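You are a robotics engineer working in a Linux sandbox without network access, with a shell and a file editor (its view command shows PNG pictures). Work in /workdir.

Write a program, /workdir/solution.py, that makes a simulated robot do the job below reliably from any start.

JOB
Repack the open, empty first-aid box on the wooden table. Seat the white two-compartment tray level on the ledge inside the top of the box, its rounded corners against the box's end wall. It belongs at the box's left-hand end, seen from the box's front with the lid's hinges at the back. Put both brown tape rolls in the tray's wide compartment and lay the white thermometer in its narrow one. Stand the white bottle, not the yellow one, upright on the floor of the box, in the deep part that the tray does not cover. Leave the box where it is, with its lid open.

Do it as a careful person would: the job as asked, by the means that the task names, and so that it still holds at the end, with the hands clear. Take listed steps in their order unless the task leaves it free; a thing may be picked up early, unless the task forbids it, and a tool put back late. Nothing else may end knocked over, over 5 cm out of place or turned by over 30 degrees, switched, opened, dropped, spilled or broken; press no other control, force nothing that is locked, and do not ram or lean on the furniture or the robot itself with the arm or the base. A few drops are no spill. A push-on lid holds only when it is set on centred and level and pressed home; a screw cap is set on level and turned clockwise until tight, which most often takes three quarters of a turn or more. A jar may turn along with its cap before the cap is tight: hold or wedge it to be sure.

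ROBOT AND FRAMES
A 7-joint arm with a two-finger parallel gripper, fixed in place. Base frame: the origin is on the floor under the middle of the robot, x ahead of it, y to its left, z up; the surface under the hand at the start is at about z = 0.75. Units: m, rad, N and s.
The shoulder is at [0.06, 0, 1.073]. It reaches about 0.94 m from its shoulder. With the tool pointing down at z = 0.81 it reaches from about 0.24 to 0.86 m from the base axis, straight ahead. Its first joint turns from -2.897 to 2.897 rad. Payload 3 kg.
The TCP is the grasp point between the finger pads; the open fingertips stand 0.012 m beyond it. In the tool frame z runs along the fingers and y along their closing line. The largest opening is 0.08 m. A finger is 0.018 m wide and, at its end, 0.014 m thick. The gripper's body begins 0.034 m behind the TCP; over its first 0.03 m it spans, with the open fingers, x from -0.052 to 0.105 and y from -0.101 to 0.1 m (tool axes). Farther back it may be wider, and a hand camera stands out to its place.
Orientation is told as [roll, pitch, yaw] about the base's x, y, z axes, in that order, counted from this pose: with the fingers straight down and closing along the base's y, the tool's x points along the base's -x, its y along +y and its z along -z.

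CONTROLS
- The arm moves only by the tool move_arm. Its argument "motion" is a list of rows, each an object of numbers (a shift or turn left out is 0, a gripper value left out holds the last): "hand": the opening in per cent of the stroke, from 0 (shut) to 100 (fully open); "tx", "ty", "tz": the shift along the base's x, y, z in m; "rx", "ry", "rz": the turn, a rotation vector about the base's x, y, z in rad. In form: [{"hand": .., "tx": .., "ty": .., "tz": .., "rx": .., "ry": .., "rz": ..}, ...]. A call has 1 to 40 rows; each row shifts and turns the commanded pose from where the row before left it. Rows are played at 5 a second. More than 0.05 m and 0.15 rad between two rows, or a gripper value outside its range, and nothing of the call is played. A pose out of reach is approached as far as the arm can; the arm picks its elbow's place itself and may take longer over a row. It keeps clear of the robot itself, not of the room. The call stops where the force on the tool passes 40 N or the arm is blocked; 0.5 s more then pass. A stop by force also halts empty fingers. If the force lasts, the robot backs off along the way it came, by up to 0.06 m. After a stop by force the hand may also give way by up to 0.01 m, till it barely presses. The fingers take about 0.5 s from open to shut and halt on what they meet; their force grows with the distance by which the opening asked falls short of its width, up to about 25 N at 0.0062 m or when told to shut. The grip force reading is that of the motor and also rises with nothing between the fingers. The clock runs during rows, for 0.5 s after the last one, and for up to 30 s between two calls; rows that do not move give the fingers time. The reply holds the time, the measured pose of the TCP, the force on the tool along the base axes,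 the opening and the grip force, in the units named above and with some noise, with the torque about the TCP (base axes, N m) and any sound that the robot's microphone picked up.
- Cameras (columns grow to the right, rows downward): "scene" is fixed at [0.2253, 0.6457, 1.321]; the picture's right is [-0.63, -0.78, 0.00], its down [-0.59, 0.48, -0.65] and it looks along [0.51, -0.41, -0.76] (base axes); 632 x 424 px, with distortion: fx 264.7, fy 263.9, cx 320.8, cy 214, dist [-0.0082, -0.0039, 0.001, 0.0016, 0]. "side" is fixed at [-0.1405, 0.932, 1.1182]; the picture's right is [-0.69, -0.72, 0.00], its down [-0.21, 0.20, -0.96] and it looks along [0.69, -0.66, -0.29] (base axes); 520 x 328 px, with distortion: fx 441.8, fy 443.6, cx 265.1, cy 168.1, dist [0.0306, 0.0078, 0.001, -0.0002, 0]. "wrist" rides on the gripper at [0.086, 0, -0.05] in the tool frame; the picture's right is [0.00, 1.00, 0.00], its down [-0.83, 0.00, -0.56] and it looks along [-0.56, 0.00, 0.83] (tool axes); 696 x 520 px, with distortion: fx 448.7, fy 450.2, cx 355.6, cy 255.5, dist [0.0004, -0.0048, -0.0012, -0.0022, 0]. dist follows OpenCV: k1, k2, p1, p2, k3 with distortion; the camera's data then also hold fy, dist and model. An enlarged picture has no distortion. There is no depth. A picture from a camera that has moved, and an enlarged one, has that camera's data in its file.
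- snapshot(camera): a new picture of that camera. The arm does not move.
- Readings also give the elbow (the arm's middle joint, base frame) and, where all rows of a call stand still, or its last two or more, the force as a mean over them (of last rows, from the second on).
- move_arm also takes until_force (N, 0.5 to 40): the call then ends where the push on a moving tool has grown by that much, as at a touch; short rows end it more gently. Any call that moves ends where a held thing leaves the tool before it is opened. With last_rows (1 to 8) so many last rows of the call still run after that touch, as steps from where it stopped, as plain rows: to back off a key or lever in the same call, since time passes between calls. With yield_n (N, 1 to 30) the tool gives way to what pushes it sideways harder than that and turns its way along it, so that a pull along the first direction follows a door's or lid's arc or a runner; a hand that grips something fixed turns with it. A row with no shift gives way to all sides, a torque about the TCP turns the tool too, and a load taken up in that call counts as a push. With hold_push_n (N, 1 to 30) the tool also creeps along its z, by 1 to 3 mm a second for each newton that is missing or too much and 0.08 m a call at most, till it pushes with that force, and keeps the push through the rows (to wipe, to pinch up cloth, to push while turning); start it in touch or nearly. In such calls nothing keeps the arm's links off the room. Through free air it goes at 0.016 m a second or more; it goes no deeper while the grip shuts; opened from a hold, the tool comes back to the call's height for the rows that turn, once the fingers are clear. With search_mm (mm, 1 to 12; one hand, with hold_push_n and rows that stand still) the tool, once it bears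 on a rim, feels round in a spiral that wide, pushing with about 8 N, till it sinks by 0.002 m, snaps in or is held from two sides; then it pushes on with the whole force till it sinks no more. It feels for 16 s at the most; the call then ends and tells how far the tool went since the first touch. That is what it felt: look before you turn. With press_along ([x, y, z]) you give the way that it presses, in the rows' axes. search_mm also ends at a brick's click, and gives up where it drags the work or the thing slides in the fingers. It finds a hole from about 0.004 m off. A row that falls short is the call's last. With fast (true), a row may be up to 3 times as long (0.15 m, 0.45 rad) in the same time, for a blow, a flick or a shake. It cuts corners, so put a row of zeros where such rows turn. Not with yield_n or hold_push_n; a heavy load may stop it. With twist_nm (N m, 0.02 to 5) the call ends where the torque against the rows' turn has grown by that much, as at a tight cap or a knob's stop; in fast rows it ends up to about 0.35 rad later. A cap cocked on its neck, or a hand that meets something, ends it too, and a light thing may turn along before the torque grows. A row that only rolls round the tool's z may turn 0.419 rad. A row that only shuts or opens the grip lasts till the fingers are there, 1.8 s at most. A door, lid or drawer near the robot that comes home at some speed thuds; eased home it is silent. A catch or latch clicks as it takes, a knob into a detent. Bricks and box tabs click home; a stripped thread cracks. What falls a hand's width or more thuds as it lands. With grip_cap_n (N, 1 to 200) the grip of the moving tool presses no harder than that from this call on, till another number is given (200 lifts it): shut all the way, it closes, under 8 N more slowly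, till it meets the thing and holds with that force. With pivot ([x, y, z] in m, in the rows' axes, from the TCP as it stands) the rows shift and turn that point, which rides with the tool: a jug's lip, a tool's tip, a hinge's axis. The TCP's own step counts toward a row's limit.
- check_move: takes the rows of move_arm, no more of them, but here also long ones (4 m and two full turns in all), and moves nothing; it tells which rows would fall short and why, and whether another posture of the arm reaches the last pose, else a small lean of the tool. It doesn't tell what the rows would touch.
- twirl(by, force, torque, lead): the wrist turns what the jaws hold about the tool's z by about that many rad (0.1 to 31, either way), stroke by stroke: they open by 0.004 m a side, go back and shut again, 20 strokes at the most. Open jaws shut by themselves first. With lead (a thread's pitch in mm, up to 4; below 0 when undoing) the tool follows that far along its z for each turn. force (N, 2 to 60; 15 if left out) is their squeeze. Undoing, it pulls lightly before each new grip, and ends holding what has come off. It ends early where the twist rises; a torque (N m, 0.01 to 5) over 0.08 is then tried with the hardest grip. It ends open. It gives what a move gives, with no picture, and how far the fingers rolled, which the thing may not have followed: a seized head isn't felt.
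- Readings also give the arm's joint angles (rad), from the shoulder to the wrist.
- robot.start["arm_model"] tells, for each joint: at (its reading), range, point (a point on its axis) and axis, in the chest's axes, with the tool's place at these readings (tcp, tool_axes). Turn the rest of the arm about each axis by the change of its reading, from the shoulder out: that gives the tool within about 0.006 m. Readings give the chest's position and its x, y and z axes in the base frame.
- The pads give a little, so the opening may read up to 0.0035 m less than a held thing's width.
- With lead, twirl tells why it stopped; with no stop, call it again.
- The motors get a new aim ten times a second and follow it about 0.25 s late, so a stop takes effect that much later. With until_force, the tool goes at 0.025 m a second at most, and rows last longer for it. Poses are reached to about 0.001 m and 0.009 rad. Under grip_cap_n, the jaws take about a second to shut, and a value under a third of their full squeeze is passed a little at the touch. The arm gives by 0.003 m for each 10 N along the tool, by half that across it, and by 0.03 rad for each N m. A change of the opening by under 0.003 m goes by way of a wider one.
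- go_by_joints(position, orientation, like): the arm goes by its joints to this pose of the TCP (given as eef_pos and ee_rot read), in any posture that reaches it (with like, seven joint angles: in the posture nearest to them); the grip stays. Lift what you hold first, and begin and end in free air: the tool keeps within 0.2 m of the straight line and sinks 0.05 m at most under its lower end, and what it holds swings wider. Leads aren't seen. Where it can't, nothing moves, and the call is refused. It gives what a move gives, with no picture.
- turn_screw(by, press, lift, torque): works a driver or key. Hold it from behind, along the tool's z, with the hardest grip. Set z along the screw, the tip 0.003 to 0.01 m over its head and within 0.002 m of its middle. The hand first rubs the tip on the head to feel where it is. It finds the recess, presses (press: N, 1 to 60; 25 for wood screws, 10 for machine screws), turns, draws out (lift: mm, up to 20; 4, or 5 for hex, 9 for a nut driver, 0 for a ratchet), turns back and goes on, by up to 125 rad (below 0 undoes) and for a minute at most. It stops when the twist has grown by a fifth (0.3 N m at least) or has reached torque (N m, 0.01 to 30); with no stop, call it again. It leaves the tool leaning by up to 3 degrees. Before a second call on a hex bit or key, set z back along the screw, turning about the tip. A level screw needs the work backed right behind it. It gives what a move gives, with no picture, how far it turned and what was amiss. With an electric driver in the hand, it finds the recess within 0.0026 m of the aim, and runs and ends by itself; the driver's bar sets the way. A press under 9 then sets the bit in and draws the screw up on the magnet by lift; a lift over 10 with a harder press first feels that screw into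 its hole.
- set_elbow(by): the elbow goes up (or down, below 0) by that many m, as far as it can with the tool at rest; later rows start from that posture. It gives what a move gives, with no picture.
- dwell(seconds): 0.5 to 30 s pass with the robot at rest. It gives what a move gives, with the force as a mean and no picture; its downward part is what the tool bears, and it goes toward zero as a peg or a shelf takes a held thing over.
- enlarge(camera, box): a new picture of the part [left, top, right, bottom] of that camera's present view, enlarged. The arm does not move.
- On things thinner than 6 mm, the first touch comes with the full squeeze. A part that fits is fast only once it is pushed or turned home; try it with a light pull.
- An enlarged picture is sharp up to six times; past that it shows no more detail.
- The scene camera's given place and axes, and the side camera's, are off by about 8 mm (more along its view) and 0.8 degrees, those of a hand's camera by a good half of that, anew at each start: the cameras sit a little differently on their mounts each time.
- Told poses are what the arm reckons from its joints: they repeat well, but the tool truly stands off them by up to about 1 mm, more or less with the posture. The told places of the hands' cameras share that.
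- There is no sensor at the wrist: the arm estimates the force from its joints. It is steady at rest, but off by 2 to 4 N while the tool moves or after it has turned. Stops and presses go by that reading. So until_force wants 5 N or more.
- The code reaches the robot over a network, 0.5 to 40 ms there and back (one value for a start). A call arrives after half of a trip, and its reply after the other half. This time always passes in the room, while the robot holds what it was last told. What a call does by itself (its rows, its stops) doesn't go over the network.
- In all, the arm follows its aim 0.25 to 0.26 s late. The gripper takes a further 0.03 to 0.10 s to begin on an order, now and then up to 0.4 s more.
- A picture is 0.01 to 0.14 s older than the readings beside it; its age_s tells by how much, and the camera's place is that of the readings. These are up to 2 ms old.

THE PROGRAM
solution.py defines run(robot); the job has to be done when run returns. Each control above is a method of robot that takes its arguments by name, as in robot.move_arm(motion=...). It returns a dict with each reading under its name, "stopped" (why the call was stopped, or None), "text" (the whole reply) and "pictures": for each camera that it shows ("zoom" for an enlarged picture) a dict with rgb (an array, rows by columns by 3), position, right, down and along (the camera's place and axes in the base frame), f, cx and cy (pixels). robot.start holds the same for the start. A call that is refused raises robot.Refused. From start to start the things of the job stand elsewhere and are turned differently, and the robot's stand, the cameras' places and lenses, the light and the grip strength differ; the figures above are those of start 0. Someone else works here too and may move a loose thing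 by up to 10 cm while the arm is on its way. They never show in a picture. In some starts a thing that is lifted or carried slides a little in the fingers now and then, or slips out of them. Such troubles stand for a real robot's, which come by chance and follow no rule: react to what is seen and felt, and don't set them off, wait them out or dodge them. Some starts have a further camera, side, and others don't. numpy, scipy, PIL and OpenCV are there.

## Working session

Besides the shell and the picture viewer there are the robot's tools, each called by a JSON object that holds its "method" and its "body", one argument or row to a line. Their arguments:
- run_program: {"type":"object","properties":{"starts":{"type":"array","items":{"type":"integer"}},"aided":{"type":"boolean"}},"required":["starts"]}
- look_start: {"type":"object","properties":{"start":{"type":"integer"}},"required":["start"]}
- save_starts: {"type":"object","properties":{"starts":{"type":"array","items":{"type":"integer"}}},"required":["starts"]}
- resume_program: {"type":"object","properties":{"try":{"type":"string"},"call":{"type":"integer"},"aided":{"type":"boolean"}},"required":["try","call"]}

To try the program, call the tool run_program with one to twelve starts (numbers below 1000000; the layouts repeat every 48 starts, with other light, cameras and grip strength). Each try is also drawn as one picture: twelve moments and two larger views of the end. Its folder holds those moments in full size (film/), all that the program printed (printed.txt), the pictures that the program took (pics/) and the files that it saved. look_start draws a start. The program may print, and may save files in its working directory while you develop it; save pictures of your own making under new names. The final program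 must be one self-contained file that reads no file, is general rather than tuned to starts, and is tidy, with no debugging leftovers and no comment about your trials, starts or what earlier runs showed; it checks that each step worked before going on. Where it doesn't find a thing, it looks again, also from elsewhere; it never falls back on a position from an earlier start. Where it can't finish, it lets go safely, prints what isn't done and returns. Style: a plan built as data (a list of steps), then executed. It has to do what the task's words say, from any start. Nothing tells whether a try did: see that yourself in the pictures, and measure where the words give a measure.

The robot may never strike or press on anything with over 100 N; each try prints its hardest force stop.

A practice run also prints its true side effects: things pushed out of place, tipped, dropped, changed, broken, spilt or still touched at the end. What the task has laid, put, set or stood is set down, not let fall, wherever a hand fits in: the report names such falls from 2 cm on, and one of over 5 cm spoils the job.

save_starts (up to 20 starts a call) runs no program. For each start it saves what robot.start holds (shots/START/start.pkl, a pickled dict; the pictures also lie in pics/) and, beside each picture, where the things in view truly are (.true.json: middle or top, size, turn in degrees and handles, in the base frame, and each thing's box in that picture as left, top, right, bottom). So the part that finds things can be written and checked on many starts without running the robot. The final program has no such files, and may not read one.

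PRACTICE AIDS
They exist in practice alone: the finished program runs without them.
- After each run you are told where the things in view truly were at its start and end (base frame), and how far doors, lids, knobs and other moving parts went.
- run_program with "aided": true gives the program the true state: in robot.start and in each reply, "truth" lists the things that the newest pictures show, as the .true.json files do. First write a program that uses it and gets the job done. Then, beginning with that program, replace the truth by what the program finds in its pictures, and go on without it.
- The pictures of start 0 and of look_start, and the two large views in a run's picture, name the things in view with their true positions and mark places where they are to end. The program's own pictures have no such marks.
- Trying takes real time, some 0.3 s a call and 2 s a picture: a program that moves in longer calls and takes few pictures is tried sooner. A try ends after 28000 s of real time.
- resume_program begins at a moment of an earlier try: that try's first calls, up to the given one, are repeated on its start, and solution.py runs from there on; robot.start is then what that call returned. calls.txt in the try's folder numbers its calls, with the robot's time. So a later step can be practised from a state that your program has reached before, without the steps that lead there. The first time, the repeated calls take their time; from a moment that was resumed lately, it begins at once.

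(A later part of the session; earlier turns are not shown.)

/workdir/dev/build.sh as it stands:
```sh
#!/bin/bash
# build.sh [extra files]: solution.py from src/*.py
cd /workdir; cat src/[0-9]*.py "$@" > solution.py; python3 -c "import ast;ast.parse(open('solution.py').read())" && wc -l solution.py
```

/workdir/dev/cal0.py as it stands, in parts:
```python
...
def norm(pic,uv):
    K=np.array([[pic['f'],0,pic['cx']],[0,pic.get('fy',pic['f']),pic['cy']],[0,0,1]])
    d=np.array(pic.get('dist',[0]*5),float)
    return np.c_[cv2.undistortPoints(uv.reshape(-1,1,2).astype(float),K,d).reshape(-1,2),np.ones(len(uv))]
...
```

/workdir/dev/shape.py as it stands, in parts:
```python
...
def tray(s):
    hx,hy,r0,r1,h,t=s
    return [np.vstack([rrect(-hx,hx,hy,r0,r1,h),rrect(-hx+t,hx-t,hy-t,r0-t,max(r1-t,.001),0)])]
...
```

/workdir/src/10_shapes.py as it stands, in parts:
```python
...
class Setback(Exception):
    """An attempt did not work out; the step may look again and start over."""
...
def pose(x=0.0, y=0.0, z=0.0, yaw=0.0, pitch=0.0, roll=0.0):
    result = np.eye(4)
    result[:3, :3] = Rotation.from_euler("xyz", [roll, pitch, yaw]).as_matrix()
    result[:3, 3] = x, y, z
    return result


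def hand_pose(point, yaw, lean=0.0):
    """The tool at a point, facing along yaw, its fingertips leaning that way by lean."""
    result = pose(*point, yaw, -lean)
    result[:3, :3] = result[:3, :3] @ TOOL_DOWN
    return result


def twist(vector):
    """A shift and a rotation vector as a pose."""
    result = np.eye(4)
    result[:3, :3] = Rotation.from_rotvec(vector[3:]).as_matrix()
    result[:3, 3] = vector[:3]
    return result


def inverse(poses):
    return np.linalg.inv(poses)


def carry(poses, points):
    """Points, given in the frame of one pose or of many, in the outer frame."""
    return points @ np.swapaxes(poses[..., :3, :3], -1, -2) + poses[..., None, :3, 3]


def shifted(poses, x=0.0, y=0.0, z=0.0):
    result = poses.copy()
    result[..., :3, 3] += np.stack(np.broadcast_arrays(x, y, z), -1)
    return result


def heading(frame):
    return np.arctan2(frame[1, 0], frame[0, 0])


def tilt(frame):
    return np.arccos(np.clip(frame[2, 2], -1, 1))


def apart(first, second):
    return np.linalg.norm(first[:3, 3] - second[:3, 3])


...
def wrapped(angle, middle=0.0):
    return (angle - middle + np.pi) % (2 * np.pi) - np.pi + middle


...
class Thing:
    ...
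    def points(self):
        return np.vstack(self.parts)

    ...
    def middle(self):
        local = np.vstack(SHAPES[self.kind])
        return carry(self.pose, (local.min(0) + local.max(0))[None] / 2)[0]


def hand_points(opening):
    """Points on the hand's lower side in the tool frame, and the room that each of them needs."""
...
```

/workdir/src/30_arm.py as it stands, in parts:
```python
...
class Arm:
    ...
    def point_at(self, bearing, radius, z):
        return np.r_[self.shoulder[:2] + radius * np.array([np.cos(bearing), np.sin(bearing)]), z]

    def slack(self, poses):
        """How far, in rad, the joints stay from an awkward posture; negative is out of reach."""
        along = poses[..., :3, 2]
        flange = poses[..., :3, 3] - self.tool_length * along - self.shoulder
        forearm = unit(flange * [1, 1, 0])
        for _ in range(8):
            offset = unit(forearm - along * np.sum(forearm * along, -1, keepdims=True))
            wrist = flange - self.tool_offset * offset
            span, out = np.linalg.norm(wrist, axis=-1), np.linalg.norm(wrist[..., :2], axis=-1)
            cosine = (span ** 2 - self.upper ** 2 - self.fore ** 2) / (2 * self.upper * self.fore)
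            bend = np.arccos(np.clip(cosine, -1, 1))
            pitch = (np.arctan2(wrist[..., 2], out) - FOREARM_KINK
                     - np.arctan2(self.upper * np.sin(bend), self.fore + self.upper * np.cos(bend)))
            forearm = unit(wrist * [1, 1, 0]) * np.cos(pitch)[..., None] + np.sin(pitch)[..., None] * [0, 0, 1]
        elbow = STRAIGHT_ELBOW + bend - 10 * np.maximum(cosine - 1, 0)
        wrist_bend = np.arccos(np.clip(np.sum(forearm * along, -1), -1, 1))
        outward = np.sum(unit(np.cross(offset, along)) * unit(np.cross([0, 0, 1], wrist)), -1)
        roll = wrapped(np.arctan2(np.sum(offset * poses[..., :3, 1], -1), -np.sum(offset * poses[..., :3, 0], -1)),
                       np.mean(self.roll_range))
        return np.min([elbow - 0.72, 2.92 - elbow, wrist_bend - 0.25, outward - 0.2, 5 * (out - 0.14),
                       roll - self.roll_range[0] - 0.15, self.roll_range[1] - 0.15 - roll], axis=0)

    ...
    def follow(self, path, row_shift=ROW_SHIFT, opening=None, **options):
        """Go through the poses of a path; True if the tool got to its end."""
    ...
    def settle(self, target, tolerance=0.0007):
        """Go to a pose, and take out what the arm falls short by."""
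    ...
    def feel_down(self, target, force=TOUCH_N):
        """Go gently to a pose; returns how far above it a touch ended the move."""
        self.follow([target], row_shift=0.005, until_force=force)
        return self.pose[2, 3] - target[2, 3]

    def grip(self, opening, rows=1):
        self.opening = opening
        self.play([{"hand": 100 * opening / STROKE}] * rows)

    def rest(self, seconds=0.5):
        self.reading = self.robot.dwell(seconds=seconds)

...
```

View /workdir/start0/pics/000_scene.png

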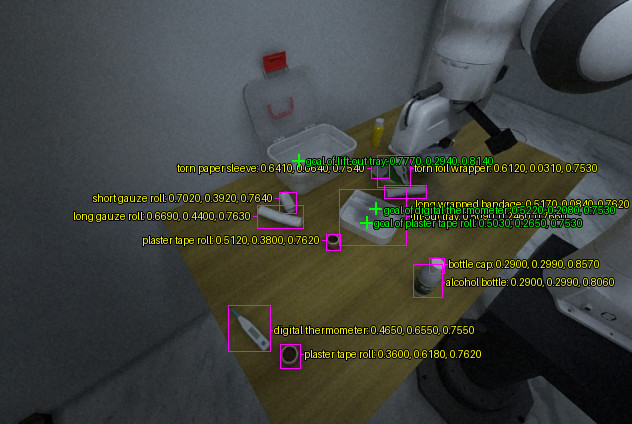

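View /workdir/start0/pics/000_wrist.png

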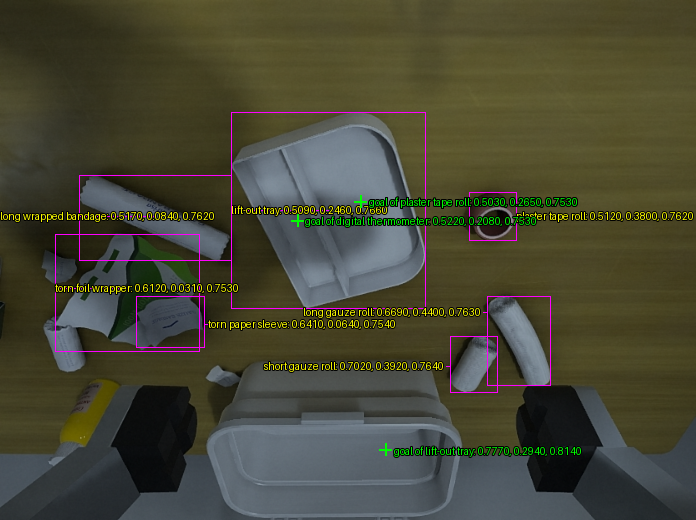

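```bash
cd /workdir; cat dev/summ.py; cat dev/t.py; python3 dev/summ.py | cut -c1-220 | head -40; cat runs/005_start0/calls.txt | head -10; ls runs/005_start0 runs/005_start0/film
```

```text
import pickle,json,glob,numpy as np,sys
names=set()
for n in range(48):
    try: s=pickle.load(open(f'shots/{n}/start.pkl','rb'))
    except: continue
    t=json.load(open(f'shots/{n}/pics/000_scene.true.json'))['things']
    print('==',n,s['eef_pos'],s['ee_rot'][2],len(s['pictures']), s['pictures']['scene']['position'].round(2),s['pictures']['wrist']['f'])
    o=[]
    for th in t:
        names.add((th['name'],tuple(th.get('size',[]))))
        if 'corners' in th or 'well' in th['name'] or 'cap' in th['name']: continue
        o.append(f"{th['name'][:5]} {th.get('centre',th.get('top'))} {th.get('yaw')} {th.get('tilt') or ''}")
    print('   '+'|'.join(o))
for n in sorted(names): print(n)
import pickle
exec(open('src/10_shapes.py').read()+open('src/30_arm.py').read()+open('src/40_planner.py').read())
class R: start=pickle.load(open('shots/0/start.pkl','rb'))
a=Arm(R); print(a.shoulder,a.upper,a.fore,a.tool_length,a.tool_offset)
for p,y,l in [((.408,.26,1.05),0,0),((.84,0,.81),0,0),((.85,0,.81),0,0),((.86,0,.81),0,0),((.9,0,.85),0,20),((.3,0,.8),0,0),((.35,0,.8),0,0),((.35,0,.85),0,25),((.35,0,.85),180,25),((.35,0,.85),90,25),((.5,0,.85),200,0),((.5,0,.85),-110,0)]:
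    print(p,y,l,a.slack(hand_pose(p,rad(y),rad(l))).round(2))
P=swing(a,hand_pose((.35,.3,.9),rad(200),rad(20)),hand_pose((.82,.3,.9),0,rad(20)))
print(len(P),a.slack(P).round(2))
== 0 [0.408, 0.2604, 1.0525] 0.0 3 [0.23 0.65 1.32] 448.7
   lift- [0.509, 0.246, 0.766] -72.0 |first [0.777, 0.294, 0.814] -89.0 |plast [0.512, 0.38, 0.762] -105.0 |plast [0.36, 0.618, 0.762] -140.0 |digit [0.465, 0.655, 0.755] 10.0 |alcoh [0.29, 0.299, 0.806] -104.0 
== 1 [0.3587, 0.1317, 1.0943] 0.0 3 [ 0.23 -0.49  1.49] 448.7
   lift- [0.523, 0.245, 0.766] -44.0 |first [0.777, 0.294, 0.814] -89.0 |plast [0.499, 0.427, 0.762] 34.0 |plast [0.36, 0.623, 0.762] -75.0 |digit [0.312, 0.412, 0.755] -79.0 |alcoh [0.231, 0.319, 0.806] 126.0 
== 2 [0.5548, -0.0609, 1.0973] 0.0 3 [0.4  0.5  1.48] 448.7
   lift- [0.574, 0.249, 0.766] 58.0 |first [0.777, 0.294, 0.814] -89.0 |plast [0.531, 0.438, 0.762] -147.0 |plast [0.301, 0.602, 0.762] -2.0 |digit [0.385, 0.531, 0.755] 99.0 |alcoh [0.307, 0.484, 0.806] 114.0 |clear [0.
== 3 [0.3603, 0.3855, 1.1284] 0.0 3 [0.41 0.65 1.48] 448.7
   lift- [0.569, 0.208, 0.766] 81.0 |first [0.777, 0.244, 0.814] -89.0 |plast [0.607, 0.485, 0.762] -46.0 |plast [0.326, 0.406, 0.762] 68.0 |digit [0.341, 0.505, 0.755] -176.0 |alcoh [0.415, 0.431, 0.806] -28.0 |therm [0
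== 4 [0.3589, 0.4291, 1.037] 0.0 3 [ 0.22 -0.49  1.33] 448.7
   lift- [0.611, 0.206, 0.766] 74.0 |first [0.827, 0.244, 0.814] -89.0 |plast [0.524, 0.567, 0.762] 81.0 |plast [0.457, 0.417, 0.762] 81.0 |digit [0.344, 0.604, 0.755] -115.0 |alcoh [0.359, 0.306, 0.806] 165.0 |therm [0.
== 5 [0.4188, -0.0694, 1.0294] 0.0 3 [0.06 0.65 1.32] 448.7
   lift- [0.515, 0.394, 0.766] -172.0 |first [0.777, 0.294, 0.814] -89.0 |plast [0.472, 0.626, 0.762] 17.0 |plast [0.444, 0.169, 0.762] 16.0 |digit [0.341, 0.362, 0.755] -118.0 |alcoh [0.251, 0.4, 0.806] -43.0 |clear [0.
== 6 [0.1796, 0.4106, 1.0558] -0.002 3 [0.4  0.65 1.48] 448.7
   lift- [0.58, 0.286, 0.766] -99.0 |first [0.827, 0.294, 0.814] -89.0 |plast [0.622, 0.529, 0.762] 178.0 |plast [0.309, 0.31, 0.762] 31.0 |digit [0.426, 0.582, 0.755] -58.0 |alcoh [0.374, 0.475, 0.806] -27.0 |therm [0.3
== 7 [0.508, -0.0556, 1.0552] 0.0 3 [0.23 0.5  1.32] 448.7
   lift- [0.54, 0.27, 0.766] -90.0 |first [0.777, 0.294, 0.814] -89.0 |plast [0.556, 0.4, 0.762] 23.0 |plast [0.317, 0.455, 0.762] -6.0 |digit [0.425, 0.481, 0.755] 59.0 |alcoh [0.42, 0.153, 0.806] -143.0 |clear [0.559, 
== 8 [0.4799, 0.0669, 1.0635] 0.0 3 [0.22 0.64 1.32] 448.7
   lift- [0.575, 0.327, 0.766] 0.0 |first [0.777, 0.344, 0.814] -89.0 |plast [0.47, 0.684, 0.762] -56.0 |plast [0.425, 0.46, 0.762] 73.0 |digit [0.392, 0.554, 0.755] -127.0 |alcoh [0.36, 0.247, 0.806] 99.0 |clear [0.559,
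== 9 [0.4307, 0.2454, 1.0937] 0.0 3 [ 0.22 -0.49  1.49] 448.7
   lift- [0.559, 0.284, 0.766] -117.0 |first [0.777, 0.294, 0.814] -89.0 |plast [0.624, 0.527, 0.762] 56.0 |plast [0.396, 0.479, 0.762] 22.0 |digit [0.327, 0.643, 0.755] 101.0 |alcoh [0.38, 0.072, 0.806] 96.0 
== 10 [0.5216, 0.0656, 1.1145] 0.002 3 [ 0.05 -0.49  1.48] 448.7
   lift- [0.557, 0.248, 0.766] -43.0 |first [0.777, 0.294, 0.814] -89.0 |plast [0.47, 0.566, 0.762] -51.0 |plast [0.288, 0.183, 0.762] 65.0 |digit [0.239, 0.464, 0.755] -52.0 |alcoh [0.278, 0.292, 0.806] 1.0 |clear [0.56
== 11 [0.1299, 0.3594, 1.0617] 0.0 3 [0.4  0.65 1.32] 448.7
   lift- [0.539, 0.359, 0.766] 90.0 |first [0.777, 0.344, 0.814] -89.0 |plast [0.578, 0.508, 0.762] 152.0 |plast [0.355, 0.281, 0.762] 105.0 |digit [0.455, 0.561, 0.755] 40.0 |alcoh [0.412, 0.117, 0.806] -89.0 |therm [0.
== 12 [0.346, 0.1812, 1.1233] -0.002 3 [ 0.06 -0.64  1.49] 448.7
   lift- [0.52, 0.256, 0.766] 111.0 |first [0.777, 0.294, 0.814] -89.0 |plast [0.548, 0.588, 0.762] -41.0 |plast [0.447, 0.538, 0.762] 164.0 |digit [0.337, 0.619, 0.755] -118.0 |alcoh [0.287, 0.417, 0.806] 35.0 
== 13 [0.3593, 0.4298, 1.0406] 0.0 3 [ 0.4  -0.49  1.32] 448.7
   lift- [0.57, 0.359, 0.766] -160.0 |first [0.695, 0.545, 0.814] -44.0 |plast [0.185, 0.584, 0.762] -74.0 |plast [0.385, 0.354, 0.762] -1.0 |digit [0.161, 0.475, 0.755] 102.0 |alcoh [0.434, 0.048, 0.806] -107.0 
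== 14 [0.3145, 0.3689, 1.1036] -0.002 3 [ 0.22 -0.64  1.48] 448.7
   lift- [0.532, 0.236, 0.766] -15.0 |first [0.827, 0.244, 0.814] -89.0 |plast [0.542, 0.601, 0.762] -101.0 |plast [0.286, 0.32, 0.762] 26.0 |digit [0.405, 0.584, 0.755] 81.0 |alcoh [0.459, 0.419, 0.806] 151.0 |therm [0.
== 15 [0.3917, 0.1501, 1.1057] 0.0 3 [0.05 0.49 1.32] 448.7
   lift- [0.48, 0.205, 0.766] -75.0 |first [0.777, 0.244, 0.814] -89.0 |plast [0.577, 0.447, 0.762] 155.0 |plast [0.261, 0.336, 0.762] 19.0 |digit [0.426, 0.466, 0.755] 159.0 |alcoh [0.25, 0.205, 0.806] -77.0 
== 16 [0.2093, 0.3984, 1.0452] 0.002 3 [0.22 0.65 1.32] 448.7
   lift- [0.5, 0.421, 0.766] -87.0 |first [0.624, 0.616, 0.814] -44.0 |plast [0.387, 0.582, 0.762] 40.0 |plast [0.073, 0.372, 0.762] 129.0 |digit [0.149, 0.608, 0.755] 144.0 |alcoh [0.45, 0.118, 0.806] 177.0 |therm [0.19
== 17 [0.4475, -0.0846, 1.1052] -0.002 3 [0.23 0.64 1.48] 448.7
   lift- [0.6, 0.2, 0.766] -92.0 |first [0.827, 0.244, 0.814] -89.0 |plast [0.669, 0.497, 0.762] -40.0 |plast [0.326, 0.284, 0.762] -35.0 |digit [0.386, 0.404, 0.755] -77.0 |alcoh [0.359, 0.089, 0.806] 132.0 |clear [0.60
== 18 [0.3519, 0.3338, 1.0556] 0.0 3 [ 0.4  -0.49  1.48] 448.7
   lift- [0.595, 0.264, 0.766] -88.0 |first [0.827, 0.244, 0.814] -89.0 |plast [0.512, 0.626, 0.762] 28.0 |plast [0.444, 0.185, 0.762] 137.0 |digit [0.397, 0.528, 0.755] 6.0 |alcoh [0.367, 0.309, 0.806] -159.0 |therm [0.
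== 19 [0.4276, -0.0277, 1.0612] -0.002 3 [0.06 0.5  1.32] 448.7
   lift- [0.614, 0.307, 0.766] -24.0 |first [0.827, 0.344, 0.814] -89.0 |plast [0.612, 0.654, 0.762] -50.0 |plast [0.358, 0.475, 0.762] 11.0 |digit [0.345, 0.674, 0.755] 157.0 |alcoh [0.349, 0.545, 0.806] 66.0 |clear [0.
1 0.7 s move_arm
2 2.3 s move_arm
3 3.0 s move_arm
4 4.0 s dwell
5 4.1 s snapshot
6 4.1 s enlarge
7 4.8 s move_arm
8 6.6 s move_arm
9 7.3 s move_arm
10 8.3 s dwell
runs/005_start0:
calls.txt
film
film.png
log.pkl
pics
printed.txt
solution.py

runs/005_start0/film:
00_0s.png
01_12s.png
02_24s.png
03_30s.png
04_43s.png
05_54s.png
06_65s.png
07_76s.png
08_88s.png
09_93s.png
10_105s.png
11_115s.png
```

Create /workdir/src/40_planner.py:
```python
# ---------------------------------------------------------------------------------------------
# Room: what is in the hand's way, as distances to things that reach down to the table
# ---------------------------------------------------------------------------------------------

CLUTTER_HEIGHT = 0.03
NORMALS = np.array([(np.cos(a) * np.cos(e), np.sin(a) * np.cos(e), np.sin(e))
                    for e, count in ((0, 24), (rad(25), 12), (rad(90), 1))
                    for a in np.linspace(0, 2 * np.pi, count, endpoint=False)], np.float32)


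def outside_rounded(points, half_x, half_y, radius):
    """Signed level distance to a rounded rectangle."""
    dx, dy = abs(points[:, 0]) - half_x + radius, abs(points[:, 1]) - half_y + radius
    return np.hypot(np.maximum(dx, 0), np.maximum(dy, 0)) + np.minimum(np.maximum(dx, dy), 0) - radius


def box_distance(points):
    z = points[:, 2]
    lug = outside_rounded(points - [0, -0.088, 0], 0.031, 0.006, 0.001)
    outer = np.minimum(outside_rounded(points, *BOX_OUTER), lug)
    wall = np.max([outer, -outside_rounded(points, *BOX_OPENING), z - BOX_RIM], 0)
    ledge = np.max([outer, -outside_rounded(points, *BOX_WELL), z - BOX_LEDGE], 0)
    lid = (HINGE_Y - points[:, 1]) * np.cos(LID_SLOPE) + np.clip(z - BOX_RIM, 0, 0.17) * np.sin(LID_SLOPE)
    return np.min([wall, ledge, np.maximum(outer, z - BOX_FLOOR), lid], 0)


def tray_distance(points):
    outer = outside_rounded(points, *TRAY_HALF, np.where(points[:, 0] < 0, *TRAY_CORNERS))
    wall = np.minimum(-outer - TRAY_WALL, abs(points[:, 0] - DIVIDER_X) - TRAY_WALL / 2)
    return np.maximum(outer, np.minimum(np.maximum(wall, points[:, 2] - TRAY_RIM), points[:, 2] - TRAY_FLOOR))


def thing_distance(thing, points):
    if thing.kind == "box":
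        return box_distance(carry(inverse(thing.pose), points))
    if thing.kind == "tray" and tilt(thing.pose) < rad(30):
        return tray_distance(carry(inverse(thing.pose), points))
    result = np.full(len(points), 0.1)
    near = np.linalg.norm(points[:, :2] - thing.middle[:2], axis=1) < 0.17
    heights = points[near].astype(np.float32) @ NORMALS.T
    for part in thing.parts:
        result[near] = np.minimum(result[near], (heights - (part @ NORMALS.T).max(0)).max(1))
    return result


class Room:
    def __init__(self, things, clutter=None):
        self.things, self.clutter = things, clutter

    def distance(self, points):
        result = np.full(len(points), 0.1)
        for thing in self.things:
            result = np.minimum(result, thing_distance(thing, points))
        if self.clutter is not None:
            result = np.minimum(result, np.maximum(self.clutter(points), points[:, 2] - TABLE_Z - CLUTTER_HEIGHT))
        return result

    def spare(self, poses, points, needs=0.0):
        """The least room to spare of the points, in each of the poses."""
        result = [(self.distance(carry(chunk, points).reshape(-1, 3)).reshape(len(chunk), -1) - needs).min(1)
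                  for chunk in np.array_split(poses, len(poses) // 100 + 1) if len(chunk)]
        return np.concatenate(result) if result else np.zeros(0)


# ---------------------------------------------------------------------------------------------
# Paths
# ---------------------------------------------------------------------------------------------

TURNING_RADIUS = 0.6


def swing(arm, start, end):
    """Poses from start to end that go round the shoulder and roll the wrist the way it can go."""
    def polar(frame):
        point = frame[:3, 3]
        lean = Rotation.align_vectors([frame[:3, 2]], [[0, 0, -1]])[0]
        yaw = heading(lean.inv().as_matrix() @ frame[:3, :3] @ TOOL_DOWN)
        own_lean = Rotation.from_euler("z", -yaw).apply(lean.as_rotvec())
        return np.r_[arm.bearing(point), arm.radius(point), point[2],
                     wrapped(yaw - arm.bearing(point), -np.mean(arm.roll_range)), own_lean]

    def framed(state):
        result = pose(*arm.point_at(*state[:3]), state[0] + state[3]) @ twist(np.r_[0, 0, 0, state[4:]])
        result[:3, :3] = result[:3, :3] @ TOOL_DOWN
        return result

    first, last = polar(start), polar(end)
    last[0] = wrapped(last[0], first[0])
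    states = [first, last]
    if abs(last[0] - first[0]) > 0.2 or abs(last[3] - first[3]) > 0.5:
        states[1:1] = [np.r_[s[0], min(s[1], TURNING_RADIUS), s[2:]] for s in (first, last)]
    path = []
    for a, b in zip(states, states[1:]):
        d = b - a
        length = np.linalg.norm([d[0] * max(a[1], b[1]), d[1], d[2]])
        count = int(np.ceil(max(length / 0.035, np.hypot(d[0] + d[3], np.linalg.norm(d[4:])) / 0.12)))
        path += [a + d * k / count for k in range(count)]
    return np.array([start] + [framed(state) for state in path[1:]] + [end])


def lifted(room, path, body, margin):
    """The path, raised where the points of body would not pass over everything."""
    lift = np.zeros(len(path))
    tight = np.ones(len(path), bool)
    while tight.any():
        tight[tight] = room.spare(shifted(path[tight], z=lift[tight]), body) < margin
        tight &= path[:, 2, 3] + lift < TABLE_Z + 0.3
        lift[tight] += 0.01
    along = np.r_[0, np.cumsum(np.linalg.norm(np.diff(path[:, :2, 3], axis=0), axis=1))]
    needed = np.where(lift > 0, path[:, 2, 3] + lift, 0)
    ramps = np.max(needed - 0.7 * np.maximum(abs(along - along[:, None]) - 0.04, 0), 1)
    return shifted(path, z=np.maximum(ramps - path[:, 2, 3], 0))


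def eased(arm, path):
    """The path, with the poses that are awkward to reach moved toward the shoulder or away from it."""
    offsets = np.array(sorted(np.arange(-0.25, 0.2501, 0.01), key=abs))
    path = path.copy()
    for k in range(1, len(path) - 1):
        bearing, radius = arm.bearing(path[k, :3, 3]), arm.radius(path[k, :3, 3])
        usable = offsets[radius + offsets <= max(radius, TURNING_RADIUS + 0.05) + 1e-6]
        options = shifted(np.repeat(path[k:k + 1], len(usable), 0), usable * np.cos(bearing), usable * np.sin(bearing))
        path[k] = options[np.argmax(np.minimum(arm.slack(options), -0.03))]
    return path


def route(arm, room, end, body, margin=0.02):
    """A path to a pose that is in reach all the way and keeps the points of body clear."""
    path = lifted(room, swing(arm, arm.aim, end), body, margin)
    path = lifted(room, eased(arm, path), body, margin)
    if room.spare(path[1:-1], body).min(initial=1) < 0:
        raise Setback("no clear way")
    rises, sinks = apart(path[0], arm.aim) > 0.001, apart(path[-1], end) > 0.001
    return [path[0]] * 2 * int(rises) + list(path[1:]) + [path[-1], end] * int(sinks)


# ---------------------------------------------------------------------------------------------
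# Grips
# ---------------------------------------------------------------------------------------------

@dataclass
class Choices:
    poses: np.ndarray
    costs: np.ndarray


@dataclass
class Grips(Choices):
    """Poses of the tool in a thing's frame, with the thing's width there and the openings to use."""
    width: float
    opening: float
    release: float


def unzipped(options):
    return np.array([o[0] for o in options]).reshape(-1, 4, 4), np.array([o[1] for o in options], float)


def spins(frame, cost=0.0):
    """The poses of a round thing that look the same."""
    return [(frame @ pose(yaw=rad(yaw)), cost) for yaw in range(0, 360, 15)]


def tray_grips(any_wall=False):
    """On the divider or the straight wall; the other walls do only where the tray stays outside the box."""
    walls = [(DIVIDER_X, 0.0, 90, 0.0), (TRAY_HALF[0] - 0.001, 0.0, 90, 1.0)]
    if any_wall:
        walls += [(0.001 - TRAY_HALF[0], 0.0, 90, 1.0)] + [(-0.008, s * (TRAY_HALF[1] - 0.001), 0, 1.5) for s in (-1, 1)]
    options = []
    for (x, y, yaw, cost), offset, flip, lean in product(
            walls, np.arange(-0.05, 0.051, 0.01), (0, 180), (-16, -8, 0, 8, 16)):
        if abs(offset) <= (0.051 if x > 0 else 0.031 if yaw else 0.011):
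            point = (x, offset, 0.024) if yaw else (x + offset, y, 0.024)
            options.append((hand_pose(point, rad(yaw + flip), rad(lean)), cost + 20 * abs(offset) + abs(lean) / 16))
    return Grips(*unzipped(options), TRAY_WALL, 0.022, 0.010)


def upright_grips(height, leans, *widths):
    return Grips(*unzipped([(hand_pose((0, 0, height), 0, rad(lean)), abs(lean) / 16) for lean in leans]), *widths)


def roll_grips():
    return upright_grips(0.023, range(-24, 25, 8), 2 * ROLL_RADIUS, 0.054, 0.042)


def bottle_grips():
    return upright_grips(0.108, range(-30, 31, 6), 2 * CAP_RADIUS, 0.05, 0.04)


def thermometer_grips():
    options = []
    for x, flip, lean in product((-0.052, -0.04, -0.025, -0.01), (0, 180), (-24, -15, -8, 0, 8, 15, 24)):
        height = 0.0025 + 0.012 * np.cos(rad(lean)) + 0.009 * np.sin(rad(abs(lean)))
        options.append((hand_pose((x, 0, height), rad(flip), rad(lean)), 60 * (x + 0.052) + abs(lean) / 16))
    return Grips(*unzipped(options), 2 * THERMOMETER_HALF, 0.036, 0.027)


# ---------------------------------------------------------------------------------------------
# Goals
# ---------------------------------------------------------------------------------------------

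def seat_goals(box):
    return Choices(*unzipped([(box.pose @ pose(SEAT_X, 0, BOX_LEDGE), 0.0)]))


def roll_goals(tray, other=None):
    """Places along the middle of the wide compartment; the first roll leaves room in front for the second."""
    options = []
    for y in np.arange(-0.048, 0.0481, 0.006):
        goal = tray.pose @ pose(WIDE_X, y, TRAY_FLOOR)
        if other is None:
            options += spins(goal, 60 * abs(y - 0.015))
        else:
            gap = np.linalg.norm(goal[:2, 3] - other.middle[:2]) - 2 * ROLL_RADIUS
            options += spins(goal, 2 * np.exp(-gap / 0.005) + 10 * abs(y)) if gap > 0.002 else []
    return Choices(*unzipped(options))


def thermometer_goals(tray):
    """The fingers do not fit into the narrow compartment, so the tip is put down and the held end stays above."""
    options = []
    for yaw, slope, gap in product((-90, 90), (0, 8, 12, 15, 18, 21), (0.0, 0.003, 0.007, 0.012, 0.02, 0.03)):
        goal = pose(NARROW_X, 0, 0, rad(yaw), rad(slope))
        rise = TRAY_FLOOR + gap - carry(goal, np.vstack(SHAPES["thermometer"]))[:, 2].min()
        options.append((tray.pose @ shifted(goal, z=rise), 200 * rise + 100 * gap))
    return Choices(*unzipped(options))


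def bottle_goals(box):
    options = []
    for x, y in product((0.046, 0.058, 0.068), (-0.028, -0.014, 0.0)):
        options += spins(box.pose @ pose(x, y, BOX_FLOOR), 30 * np.hypot(x - 0.058, y))
    return Choices(*unzipped(options))


# ---------------------------------------------------------------------------------------------
# Choosing
# ---------------------------------------------------------------------------------------------

def pose_costs(arm, room, poses, opening, rise):
    """What speaks against coming down to each pose of the tool; infinite without reach or room."""
    slack = np.minimum(arm.slack(poses), arm.slack(shifted(poses, z=rise)))
    spare = np.where(slack > 0, 0.1, -1.0)
    for height in np.linspace(0, rise, 4):
        usable = spare > 0
        spare[usable] = np.minimum(spare[usable], room.spare(shifted(poses[usable], z=height), *hand_points(opening)))
    return np.where(spare > 0, 2 * np.exp(-abs(slack) / 0.15) + 3 * np.exp(-abs(spare) / 0.004), np.inf)


def best_ends(arm, room, ends, grips, opening, rise, turn_cost=0.0):
    """For each grip, the best of a thing's poses at one end of its way, and what that costs."""
    poses = (ends.poses[None] @ grips[:, None]).reshape(-1, 4, 4)
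    turns = np.linalg.norm(poses[:, :3, :3] - arm.aim[:3, :3], axis=(1, 2))
    costs = (pose_costs(arm, room, poses, opening, rise) + turn_cost * turns).reshape(len(grips), -1) + ends.costs
    return ends.poses[costs.argmin(1)], costs.min(1)
```

```text
Existing file was successfully overwritten at /workdir/src/40_planner.py
```

Create /workdir/dev/spy.py:
```python
import pickle, time
import numpy as np
from scipy.spatial.transform import Rotation as Rot

KIND = {'lift-out tray': ('tray', .0165), 'plaster tape roll': ('roll', .0125), 'digital thermometer': ('thermometer', .0055),
        'alcohol bottle': ('bottle', .0565)}


def true_poses(truth):
    """list of (kind, pose4x4, raw)"""
    if isinstance(truth, dict):
        truth = truth['things']
    out = []
    for t in truth or []:
        T = np.eye(4)
        if t['name'] in KIND:
            k, h = KIND[t['name']]
            T[:3, :3] = Rot.from_euler('z', t.get('yaw', 0), degrees=True).as_matrix()
            T[:3, 3] = np.array(t['centre']) - [0, 0, h]
            out.append((k, T, t))
        elif t['name'] == 'first-aid box ledge':
            T[:3, :3] = Rot.from_euler('z', t['yaw'], degrees=True).as_matrix()
            T[:3, 3] = np.array(t['top']) + T[:3, 0] * .055 - [0, 0, .064]
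            out.append(('box', T, t))
    return out


class Spy:
    """logs calls, pictures and truth"""

    def __init__(s, robot):
        s.r = robot; s.start = robot.start; s.Refused = robot.Refused
        s.log = []; s.tag = ''; s.read = robot.start; s.truth = robot.start.get('truth'); s.calls = 0
        s.moves = []

    def __getattr__(s, name):
        f = getattr(s.r, name)

        def call(**k):
            r = f(**k); s.calls += 1
            if r.get('truth'): s.truth = r['truth']
            if 'eef_pos' in r:
                s.read = r
                s.moves.append(dict(call=s.calls, tag=s.tag, name=name, read={a: b for a, b in r.items() if a not in ('pictures',)}))
                if r.get('stopped') or 'sound' in r['text'].lower() or 'out of reach' in r['text']:
                    print(f'   [call {s.calls} t={r["t"]:.1f}] stopped={r.get("stopped")} force={r["contact_force"]}',
                          [l for l in r['text'].split('\n') if 'sound' in l.lower() or 'reach' in l or 'heard' in l])
            for cam, p in (r.get('pictures') or {}).items():
                s.log.append(dict(tag=s.tag, call=s.calls, cam=cam, pic=p, truth=r.get('truth'),
                                  read={a: b for a, b in s.read.items() if a not in ('pictures', 'truth', 'text')}))
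            return r
        return call

    def save(s):
        pickle.dump(s.log, open('log.pkl', 'wb'))
        pickle.dump(s.moves, open('moves.pkl', 'wb'))
```

```text
New file created successfully at /workdir/dev/spy.py
```

Create /workdir/dev/aided.py:
```python
import sys, time, traceback
sys.path.append('/workdir/dev')
from spy import Spy, true_poses

CAMERA = np.eye(4)
CAMERA[:3, :3] = np.array([[0, 1, 0], [-0.829, 0, -0.559], [-0.559, 0, 0.829]]).T
CAMERA[:3, 3] = 0.086, 0, -0.05


class Job:
    def __init__(s, robot):
        s.robot = robot
        s.arm = Arm(robot)
        s.things = {}
        s.held = None
        s.update()

    def update(s):
        for k, T, raw in true_poses(s.robot.truth):
            name = k
            if k == 'roll':
                have = [n for n in s.things if n.startswith('roll')]
                near = sorted(have, key=lambda n: apart(s.things[n].pose, T))
                if s.held and s.held.startswith('roll') and apart(T, s.arm.pose) < .05: name = s.held
                elif near and (len(have) == 2 or apart(s.things[near[0]].pose, T) < .02): name = near[0]
                else: name = f'roll{len(have)}'
            old = s.things.get(name)
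            if old and name != s.held and (apart(old.pose, T) > .003 or abs(wrapped(heading(old.pose) - heading(T))) > .06):
                print(f'   !! {name} moved by {(T - old.pose)[:3, 3].round(3)} yaw {np.degrees(wrapped(heading(T) - heading(old.pose))):.0f} tilt {raw.get("tilt")} t={s.arm.reading["t"]:.1f} tcp dist {apart(old.pose, s.arm.pose):.3f} tag {s.robot.tag}')
            s.things[name] = Thing(k, T); s.things[name].raw = raw
        if 'box' in s.things:
            s.things['yellow'] = Thing('yellow bottle', s.things['box'].pose @ pose(.28, 0, 0))

    def snap(s, tag, show=None):
        s.robot.tag = tag
        s.robot.snapshot(camera='wrist')
        s.update()
        if show:
            t = s.things[show]
            rel = inverse(s.arm.pose) @ np.r_[t.raw['centre'], 1]
            print(f'  {tag:22s} t={s.arm.reading["t"]:6.1f} w={s.arm.width * 1000:5.1f} rel={(rel[:3] * 1000).round(1)} yaw-tool={np.degrees(wrapped(heading(t.pose) - s.arm.reading["ee_rot"][2])):.1f} tilt={t.raw["tilt"]} z={t.raw["foot_top_z"]} F={s.arm.reading["contact_force"]}')

    def room(s, without=None):
        return Room([t for n, t in s.things.items() if n != without])

    def body(s):
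        pts = hand_points(s.arm.opening if not s.held else s.arm.width)[0]
        if s.held: pts = np.vstack([pts, carry(s.hold, np.vstack(SHAPES[s.things[s.held].kind]))])
        return pts

    def travel(s, end, **k):
        s.arm.go(*route(s.arm, s.room(s.held), end, s.body()), **k)

    def view(s, point, yaws, dist, tag, leans=(0,)):
        poses = []
        for yaw in yaws:
            for lean in leans:
                for d in (dist, dist + .04, dist + .08):
                    T = hand_pose((0, 0, 0), yaw, lean)
                    T[:3, 3] = point - (T @ CAMERA @ [0, -.1 * d, d, 1])[:3]
                    poses.append(T)
        poses = np.array(poses)
        ok = (s.arm.slack(poses) > 0) & (s.room().spare(poses, hand_points(.08)[0]) > .03)
        if ok.any():
            s.travel(poses[ok.argmax()], opening=.08); s.arm.rest(); s.snap(tag)
        else: print('no view', tag)

    def survey(s):
        a0 = s.arm.bearing(s.things['tray'].middle) if 'tray' in s.things else s.arm.bearing(s.arm.pose[:3, 3])
        for a in a0 + rad(np.array([-35, 0, 35, 70])):
            if abs(a) > 2.8: continue
            s.arm.go(*swing(s.arm, s.arm.aim, hand_pose(s.arm.point_at(a, .31, 1.13), a))[1:])
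            s.snap('survey')

    def transfer(s, name, grips, goals, rise, rise_goal):
        arm = s.arm
        for attempt in range(4):
            def choose(turn):
                thing = s.things[name]
                starts = Choices(*unzipped(spins(thing.pose) if thing.kind in ('roll', 'bottle') else [(thing.pose, 0)]))
                t0 = time.process_time()
                A, ca = best_ends(arm, s.room(name), starts, grips.poses, grips.opening, rise, turn)
                B, cb = best_ends(arm, s.room(name), goals(), grips.poses, grips.release, rise_goal)
                c = ca + cb + grips.costs; g = c.argmin()
                print(f'{name}: grip {g} at {grips.poses[g][:3, 3].round(3)} z-axis {grips.poses[g][:3, 2].round(2)} cost {ca[g]:.2f} {cb[g]:.2f} {grips.costs[g]:.2f} feasible {np.isfinite(ca).sum()} {np.isfinite(cb).sum()} cpu {time.process_time() - t0:.1f}')
                if not np.isfinite(c[g]): raise Setback('no grip')
                return A[g], grips.poses[g], B[g]
            s.snap(name + ' before')
            A, G, B = choose(0.2)
            s.travel(shifted(A @ G, z=rise), opening=.08)
            s.snap(name + ' hover', name)
            if apart(A, s.things[name].pose) > .003 or s.things[name].raw['tilt'] > 20: continue
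            arm.settle(shifted(A @ G, z=.045))
            s.snap(name + ' near', name)
            if apart(A, s.things[name].pose) > .003: arm.go(shifted(A @ G, z=rise)); continue
            arm.grip(grips.opening)
            left = arm.feel_down(A @ G)
            s.snap(name + ' down', name)
            if left > .003: print('touch', left); arm.go(shifted(A @ G, z=rise)); continue
            arm.grip(0, 2)
            s.held, s.hold = name, inverse(G)
            s.snap(name + ' shut', name)
            ok = arm.follow([shifted(A @ G, z=rise)], row_shift=.02)
            s.snap(name + ' lifted', name)
            if not ok or arm.width < .0005 + grips.width - .005: print('LOST', arm.reading['text']); s.held = None; arm.grip(.08); continue
            path = route(arm, s.room(name), shifted(B @ G, z=rise_goal), s.body())
            half = len(path) // 2
            lost = False
            for part, tag in ((path[:half], ' midway'), (path[half:], ' over')):
                ok = arm.follow(part)
                s.snap(name + tag, name)
                if not ok or arm.width < max(.0005, grips.width - .005): lost = True; break
            if lost: print('LOST', arm.reading['text']); s.held = None; arm.grip(.08); continue
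            off = s.things['box'].pose[:3, 0] * (.005 if name == 'tray' else 0)
            arm.settle(shifted(B @ G, *(off + [0, 0, .042 if name != 'bottle' else .03])))
            s.snap(name + ' rim', name)
            left = arm.feel_down(shifted(B @ G, *(off + [0, 0, .003])))
            s.snap(name + ' low', name)
            arm.go(shifted(B @ G, z=.003))
            left = arm.feel_down(shifted(B @ G, z=0))
            s.snap(name + ' set', name)
            arm.grip(grips.release, 3)
            s.snap(name + ' released', name)
            arm.go(shifted(B @ G, z=rise_goal), row_shift=.02)
            s.snap(name + ' left', name)
            s.held = None
            rel = inverse(s.things['box'].pose) @ s.things[name].pose
            print(f'== {name} in box: {(rel[:3, 3] * 1000).round(1)} yaw {np.degrees(heading(rel)):.1f} tilt {s.things[name].raw["tilt"]}')
            return


def run(robot):
    robot = Spy(robot)
    try:
        j = Job(robot); T = j.things; arm = j.arm
        j.survey()
        b = arm.bearing(T['tray'].middle)
        for yaw, d in ((-80, .3), (0, .24), (90, .3), (170, .28)):
            j.view(T['tray'].middle, [b + rad(yaw)], d, 'tray view')
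        b = heading(T['box'].pose) + np.pi / 2
        j.view(carry(T['box'].pose, np.array([[0, 0, .09]]))[0], [b], .3, 'box view')
        for name, grips, goals, rise, rise_goal in (
                ('tray', tray_grips(), lambda: seat_goals(T['box']), .13, .07),
                ('roll0', roll_grips(), lambda: roll_goals(T['tray']), .1, .07),
                ('roll1', roll_grips(), lambda: roll_goals(T['tray'], T['roll0']), .1, .07),
                ('thermometer', thermometer_grips(), lambda: thermometer_goals(T['tray']), .1, .07),
                ('bottle', bottle_grips(), lambda: bottle_goals(T['box']), .08, .125)):
            try:
                j.transfer(name, grips, goals, rise, rise_goal)
            except Setback as e:
                print('SETBACK', e, arm.reading['text'])
                if j.held or name == 'tray': break
            j.view(carry(T['box'].pose, np.array([[0, 0, .09]]))[0], [b], .22, 'check ' + name, leans=(rad(-15), 0))
    except Exception:
        traceback.print_exc(file=sys.stdout)
    robot.save()
```

```text
New file created successfully at /workdir/dev/aided.py
```

```bash
cd /workdir; sed -i 's/2.92 - elbow/2.97 - elbow/' src/30_arm.py; dev/build.sh dev/aided.py; python3 - <<'PYEOF'
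import pickle,json
s=pickle.load(open('shots/0/start.pkl','rb'))
p=s['pictures']['wrist']; print({k:v for k,v in p.items() if k!='rgb'})
import numpy as np
for n in range(0,36,3):
    s=pickle.load(open(f'shots/{n}/start.pkl','rb')); p=s['pictures']['wrist']
    print(n,(p['position']-s['eef_pos']).round(4),p['along'].round(3),p['f'],p['cx'],p['cy'],p['rgb'].shape)
PYEOF
```

```text
721 solution.py
{'position': array([0.3223, 0.2605, 1.1037]), 'right': array([ 1.e-04,  1.e+00, -3.e-04]), 'down': array([8.262e-01, 1.000e-04, 5.634e-01]), 'along': array([ 5.634e-01, -4.000e-04, -8.262e-01]), 'f': 448.7, 'cx': 355.6, 'cy': 255.5, 'fy': 450.2, 'dist': array([ 0.0004, -0.0048, -0.0012, -0.0022,  0.    ]), 'model': 'radial', 'age_s': 0.022}
0 [-0.0857  0.0001  0.0512] [ 0.563 -0.    -0.826] 448.7 355.6 255.5 (520, 696, 3)
3 [-0.0864  0.0001  0.0513] [ 0.563 -0.    -0.827] 448.7 355.6 255.5 (520, 696, 3)
6 [-0.0859 -0.0003  0.0512] [ 0.561 -0.003 -0.828] 448.7 355.6 255.5 (520, 696, 3)
9 [-0.0859  0.0001  0.0514] [ 0.562  0.    -0.827] 448.7 355.6 255.5 (520, 696, 3)
12 [-0.086  -0.0002  0.0511] [ 0.563 -0.002 -0.827] 448.7 355.6 255.5 (520, 696, 3)
15 [-0.0861 -0.0004  0.0513] [ 0.561  0.001 -0.828] 448.7 355.6 255.5 (520, 696, 3)
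18 [-0.0864  0.0006  0.0511] [ 0.562 -0.001 -0.828] 448.7 355.6 255.5 (520, 696, 3)
21 [-0.0865 -0.0003  0.0512] [ 0.564  0.001 -0.826] 448.7 355.6 255.5 (520, 696, 3)
24 [-0.0861 -0.0002  0.0514] [ 0.563  0.001 -0.827] 448.7 355.6 255.5 (520, 696, 3)
27 [-0.0864  0.      0.0514] [ 0.563  0.    -0.826] 448.7 355.6 255.5 (520, 696, 3)
30 [-0.0856 -0.0001  0.0513] [ 0.563 -0.001 -0.827] 448.7 355.6 255.5 (520, 696, 3)
33 [-0.086  -0.0002  0.0515] [ 0.562 -0.001 -0.827] 448.7 355.6 255.5 (520, 696, 3)
```

{"method": "run_program", "body": {
  "starts": [0],
  "aided": true
}}

```text
start 0: the program ran to its end; ended at 192 s after 194 calls; force stops 0; side effects: none; picture: runs/007_start0/film.png
truly, at the start (base frame, m): lift-out tray middle [0.509, 0.246, 0.766], turned -72.0 degrees; first-aid box ledge top [0.777, 0.294, 0.814], turned -89.0 degrees; plaster tape roll middle [0.512, 0.38, 0.762], turned -105.0 degrees; wide tray well top [0.503, 0.265, 0.753], turned -72.0 degrees; plaster tape roll middle [0.36, 0.618, 0.762], turned -140.0 degrees; digital thermometer middle [0.465, 0.655, 0.755], turned 10.0 degrees; narrow tray well top [0.522, 0.208, 0.753], turned -72.0 degrees; alcohol bottle middle [0.29, 0.299, 0.806], turned -104.0 degrees; bottle cap middle [0.29, 0.299, 0.857], turned -104.0 degrees; long wrapped bandage middle [0.517, 0.084, 0.762]; torn paper sleeve middle [0.641, 0.064, 0.754], its own corners [[0.612, 0.088, 0.754], [0.63, 0.032, 0.759], [0.674, 0.042, 0.765], [0.654, 0.098, 0.76]], 100% lying open; long gauze roll middle [0.669, 0.44, 0.763]; torn foil wrapper middle [0.612, 0.031, 0.753], its own corners [[0.592, 0.101, 0.75], [0.531, 0.041, 0.762], [0.636, -0.049, 0.77], [0.684, 0.022, 0.759]], 100%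 lying open; short gauze roll middle [0.702, 0.392, 0.764]
truly, at the end (base frame, m): lift-out tray middle [0.777, 0.295, 0.831], turned -89.0 degrees; first-aid box ledge top [0.777, 0.297, 0.814], turned -90.0 degrees; plaster tape roll middle [0.764, 0.316, 0.83], turned -164.0 degrees; wide tray well top [0.777, 0.315, 0.817], turned -89.0 degrees; plaster tape roll middle [0.813, 0.317, 0.83], turned -119.0 degrees; digital thermometer middle [0.779, 0.255, 0.823], turned 0.0 degrees; narrow tray well top [0.778, 0.255, 0.817], turned -89.0 degrees; alcohol bottle middle [0.777, 0.184, 0.809], turned 30.0 degrees; bottle cap middle [0.777, 0.184, 0.86], turned 30.0 degrees; thermometer button middle [0.726, 0.254, 0.829], slid to -0.0 (shut 0.0, open 0.001); first-aid box lid middle [0.929, 0.241, 0.931], turned to 108.7 degrees (shut 0.0, open 90.0); first-aid box middle [0.779, 0.241, 0.802], turned -90.0 degrees; red carry handle middle [0.935, 0.241, 0.899], turned to 0.3 degrees (shut 0.0, open 90.0); red latch middle [0.947, 0.241, 1.045], turned to 70.7 degrees (shut 0.0, open 70.0); paper scrap middle [0.737, 0.104, 0.753], its own corners [[0.738, 0.127, 0.751], [0.717, 0.099, 0.751], [0.735, 0.082, 0.753], [0.754, 0.109, 0.75]], 100% lying open; short gauze roll middle [0.702, 0.392, 0.764]
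truly, parts that move: clear case lid turns from 0 (shut) to 95 (open) degrees: -0 at the start, -0 to -0 on the way, -0 at the end; red latch turns from 0 (shut) to 70 (open) degrees: 70.7 at the start, 70.7 to 70.7 on the way, 70.7 at the end; first-aid box lid turns from 0 (shut) to 90 (open) degrees: 107.7 at the start, 107.7 to 108.7 on the way, 108.7 at the end; red carry handle turns from 0 (shut) to 90 (open) degrees: 0.3 at the start, 0.3 to 0.3 on the way, 0.3 at the end; thermometer button slides from 0 (shut) to 1 (open) mm: -0 at the start, -0 to -0 on the way, -0 at the end
6  -0.1  16.1] yaw-tool=0.0 tilt=9 z=[0.866, 0.898] F=[-1.5, -0.2, 0.9]
  thermometer over       t= 142.0 w= 19.1 rel=[-50.4   0.1  16.2] yaw-tool=0.2 tilt=21 z=[0.883, 0.94] F=[-0.2, 0.0, 1.9]
  thermometer rim        t= 145.2 w= 19.1 rel=[-50.8   0.3  16.4] yaw-tool=-0.6 tilt=21 z=[0.855, 0.912] F=[0.0, -0.6, 1.2]
  thermometer low        t= 147.3 w= 19.1 rel=[-50.5  -0.1  16.1] yaw-tool=0.4 tilt=21 z=[0.815, 0.872] F=[-0.8, 0.4, 0.5]
  thermometer set        t= 148.8 w= 19.1 rel=[-50.3  -0.3  16.5] yaw-tool=-0.6 tilt=21 z=[0.813, 0.869] F=[0.3, -0.1, 0.7]
  thermometer released   t= 150.2 w= 27.1 rel=[-53.4   1.   33.8] yaw-tool=-0.7 tilt=0 z=[0.817, 0.828] F=[0.4, -0.1, -0.4]
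  thermometer left       t= 151.6 w= 27.1 rel=[-69.8   1.1 101.9] yaw-tool=-0.7 tilt=0 z=[0.817, 0.828] F=[0.8, -1.1, -1.2]
== thermometer in box: [-13.    2.   67.5] yaw 90.0 tilt 0
bottle: grip 4 at [0.    0.    0.108] z-axis [-0.1   0.   -0.99] cost 0.50 0.09 0.38 feasible 11 11 cpu 1.0
  bottle hover           t= 158.9 w= 79.9 rel=[-14.    1.6 130.8] yaw-tool=-105.0 tilt=0 z=[0.75, 0.863] F=[0.2, 0.1, -1.1]
  bottle near            t= 162.1 w= 79.9 rel=[-9.8  0.6 95.8] yaw-tool=-105.0 tilt=0 z=[0.75, 0.863] F=[0.1, 0.3, 0.3]
  bottle down            t= 165.6 w= 50.2 rel=[-5.5 -0.2 51.3] yaw-tool=-105.0 tilt=0 z=[0.75, 0.863] F=[0.8, 0.1, 0.0]
  bottle shut            t= 166.7 w= 24.8 rel=[-5.4 -0.2 50.3] yaw-tool=-105.0 tilt=0 z=[0.75, 0.863] F=[0.7, 0.0, 0.1]
  bottle lifted          t= 168.1 w= 24.8 rel=[-5.7 -0.3 51.3] yaw-tool=-105.0 tilt=0 z=[0.83, 0.943] F=[0.4, 0.6, -3.0]
  bottle midway          t= 171.1 w= 24.8 rel=[-5.6  0.4 50.7] yaw-tool=-105.1 tilt=0 z=[0.858, 0.972] F=[0.0, -1.1, -5.3]
  bottle over            t= 174.3 w= 24.8 rel=[-6.2  0.6 51.4] yaw-tool=-104.6 tilt=0 z=[0.878, 0.991] F=[-0.2, -4.3, -6.8]
  bottle rim             t= 178.0 w= 24.8 rel=[-6.  -0.3 51.1] yaw-tool=-104.7 tilt=0 z=[0.784, 0.897] F=[0.8, -2.0, -7.0]
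  bottle low             t= 179.8 w= 24.8 rel=[-6.2  0.1 50.3] yaw-tool=-104.7 tilt=0 z=[0.757, 0.87] F=[-0.9, -0.7, -1.2]
  bottle set             t= 181.3 w= 24.8 rel=[-6.1  0.2 51.1] yaw-tool=-104.7 tilt=0 z=[0.754, 0.867] F=[0.3, 0.4, -0.5]
  bottle released        t= 182.7 w= 39.9 rel=[-6.2  0.2 52. ] yaw-tool=-104.7 tilt=0 z=[0.753, 0.866] F=[0.3, 0.3, 0.5]
  bottle left            t= 184.7 w= 39.9 rel=[-18.8   0.5 177. ] yaw-tool=-104.7 tilt=0 z=[0.753, 0.866] F=[-0.2, -0.1, -1.1]
== bottle in box: [58.   0.   2.5] yaw 120.0 tilt 0
```

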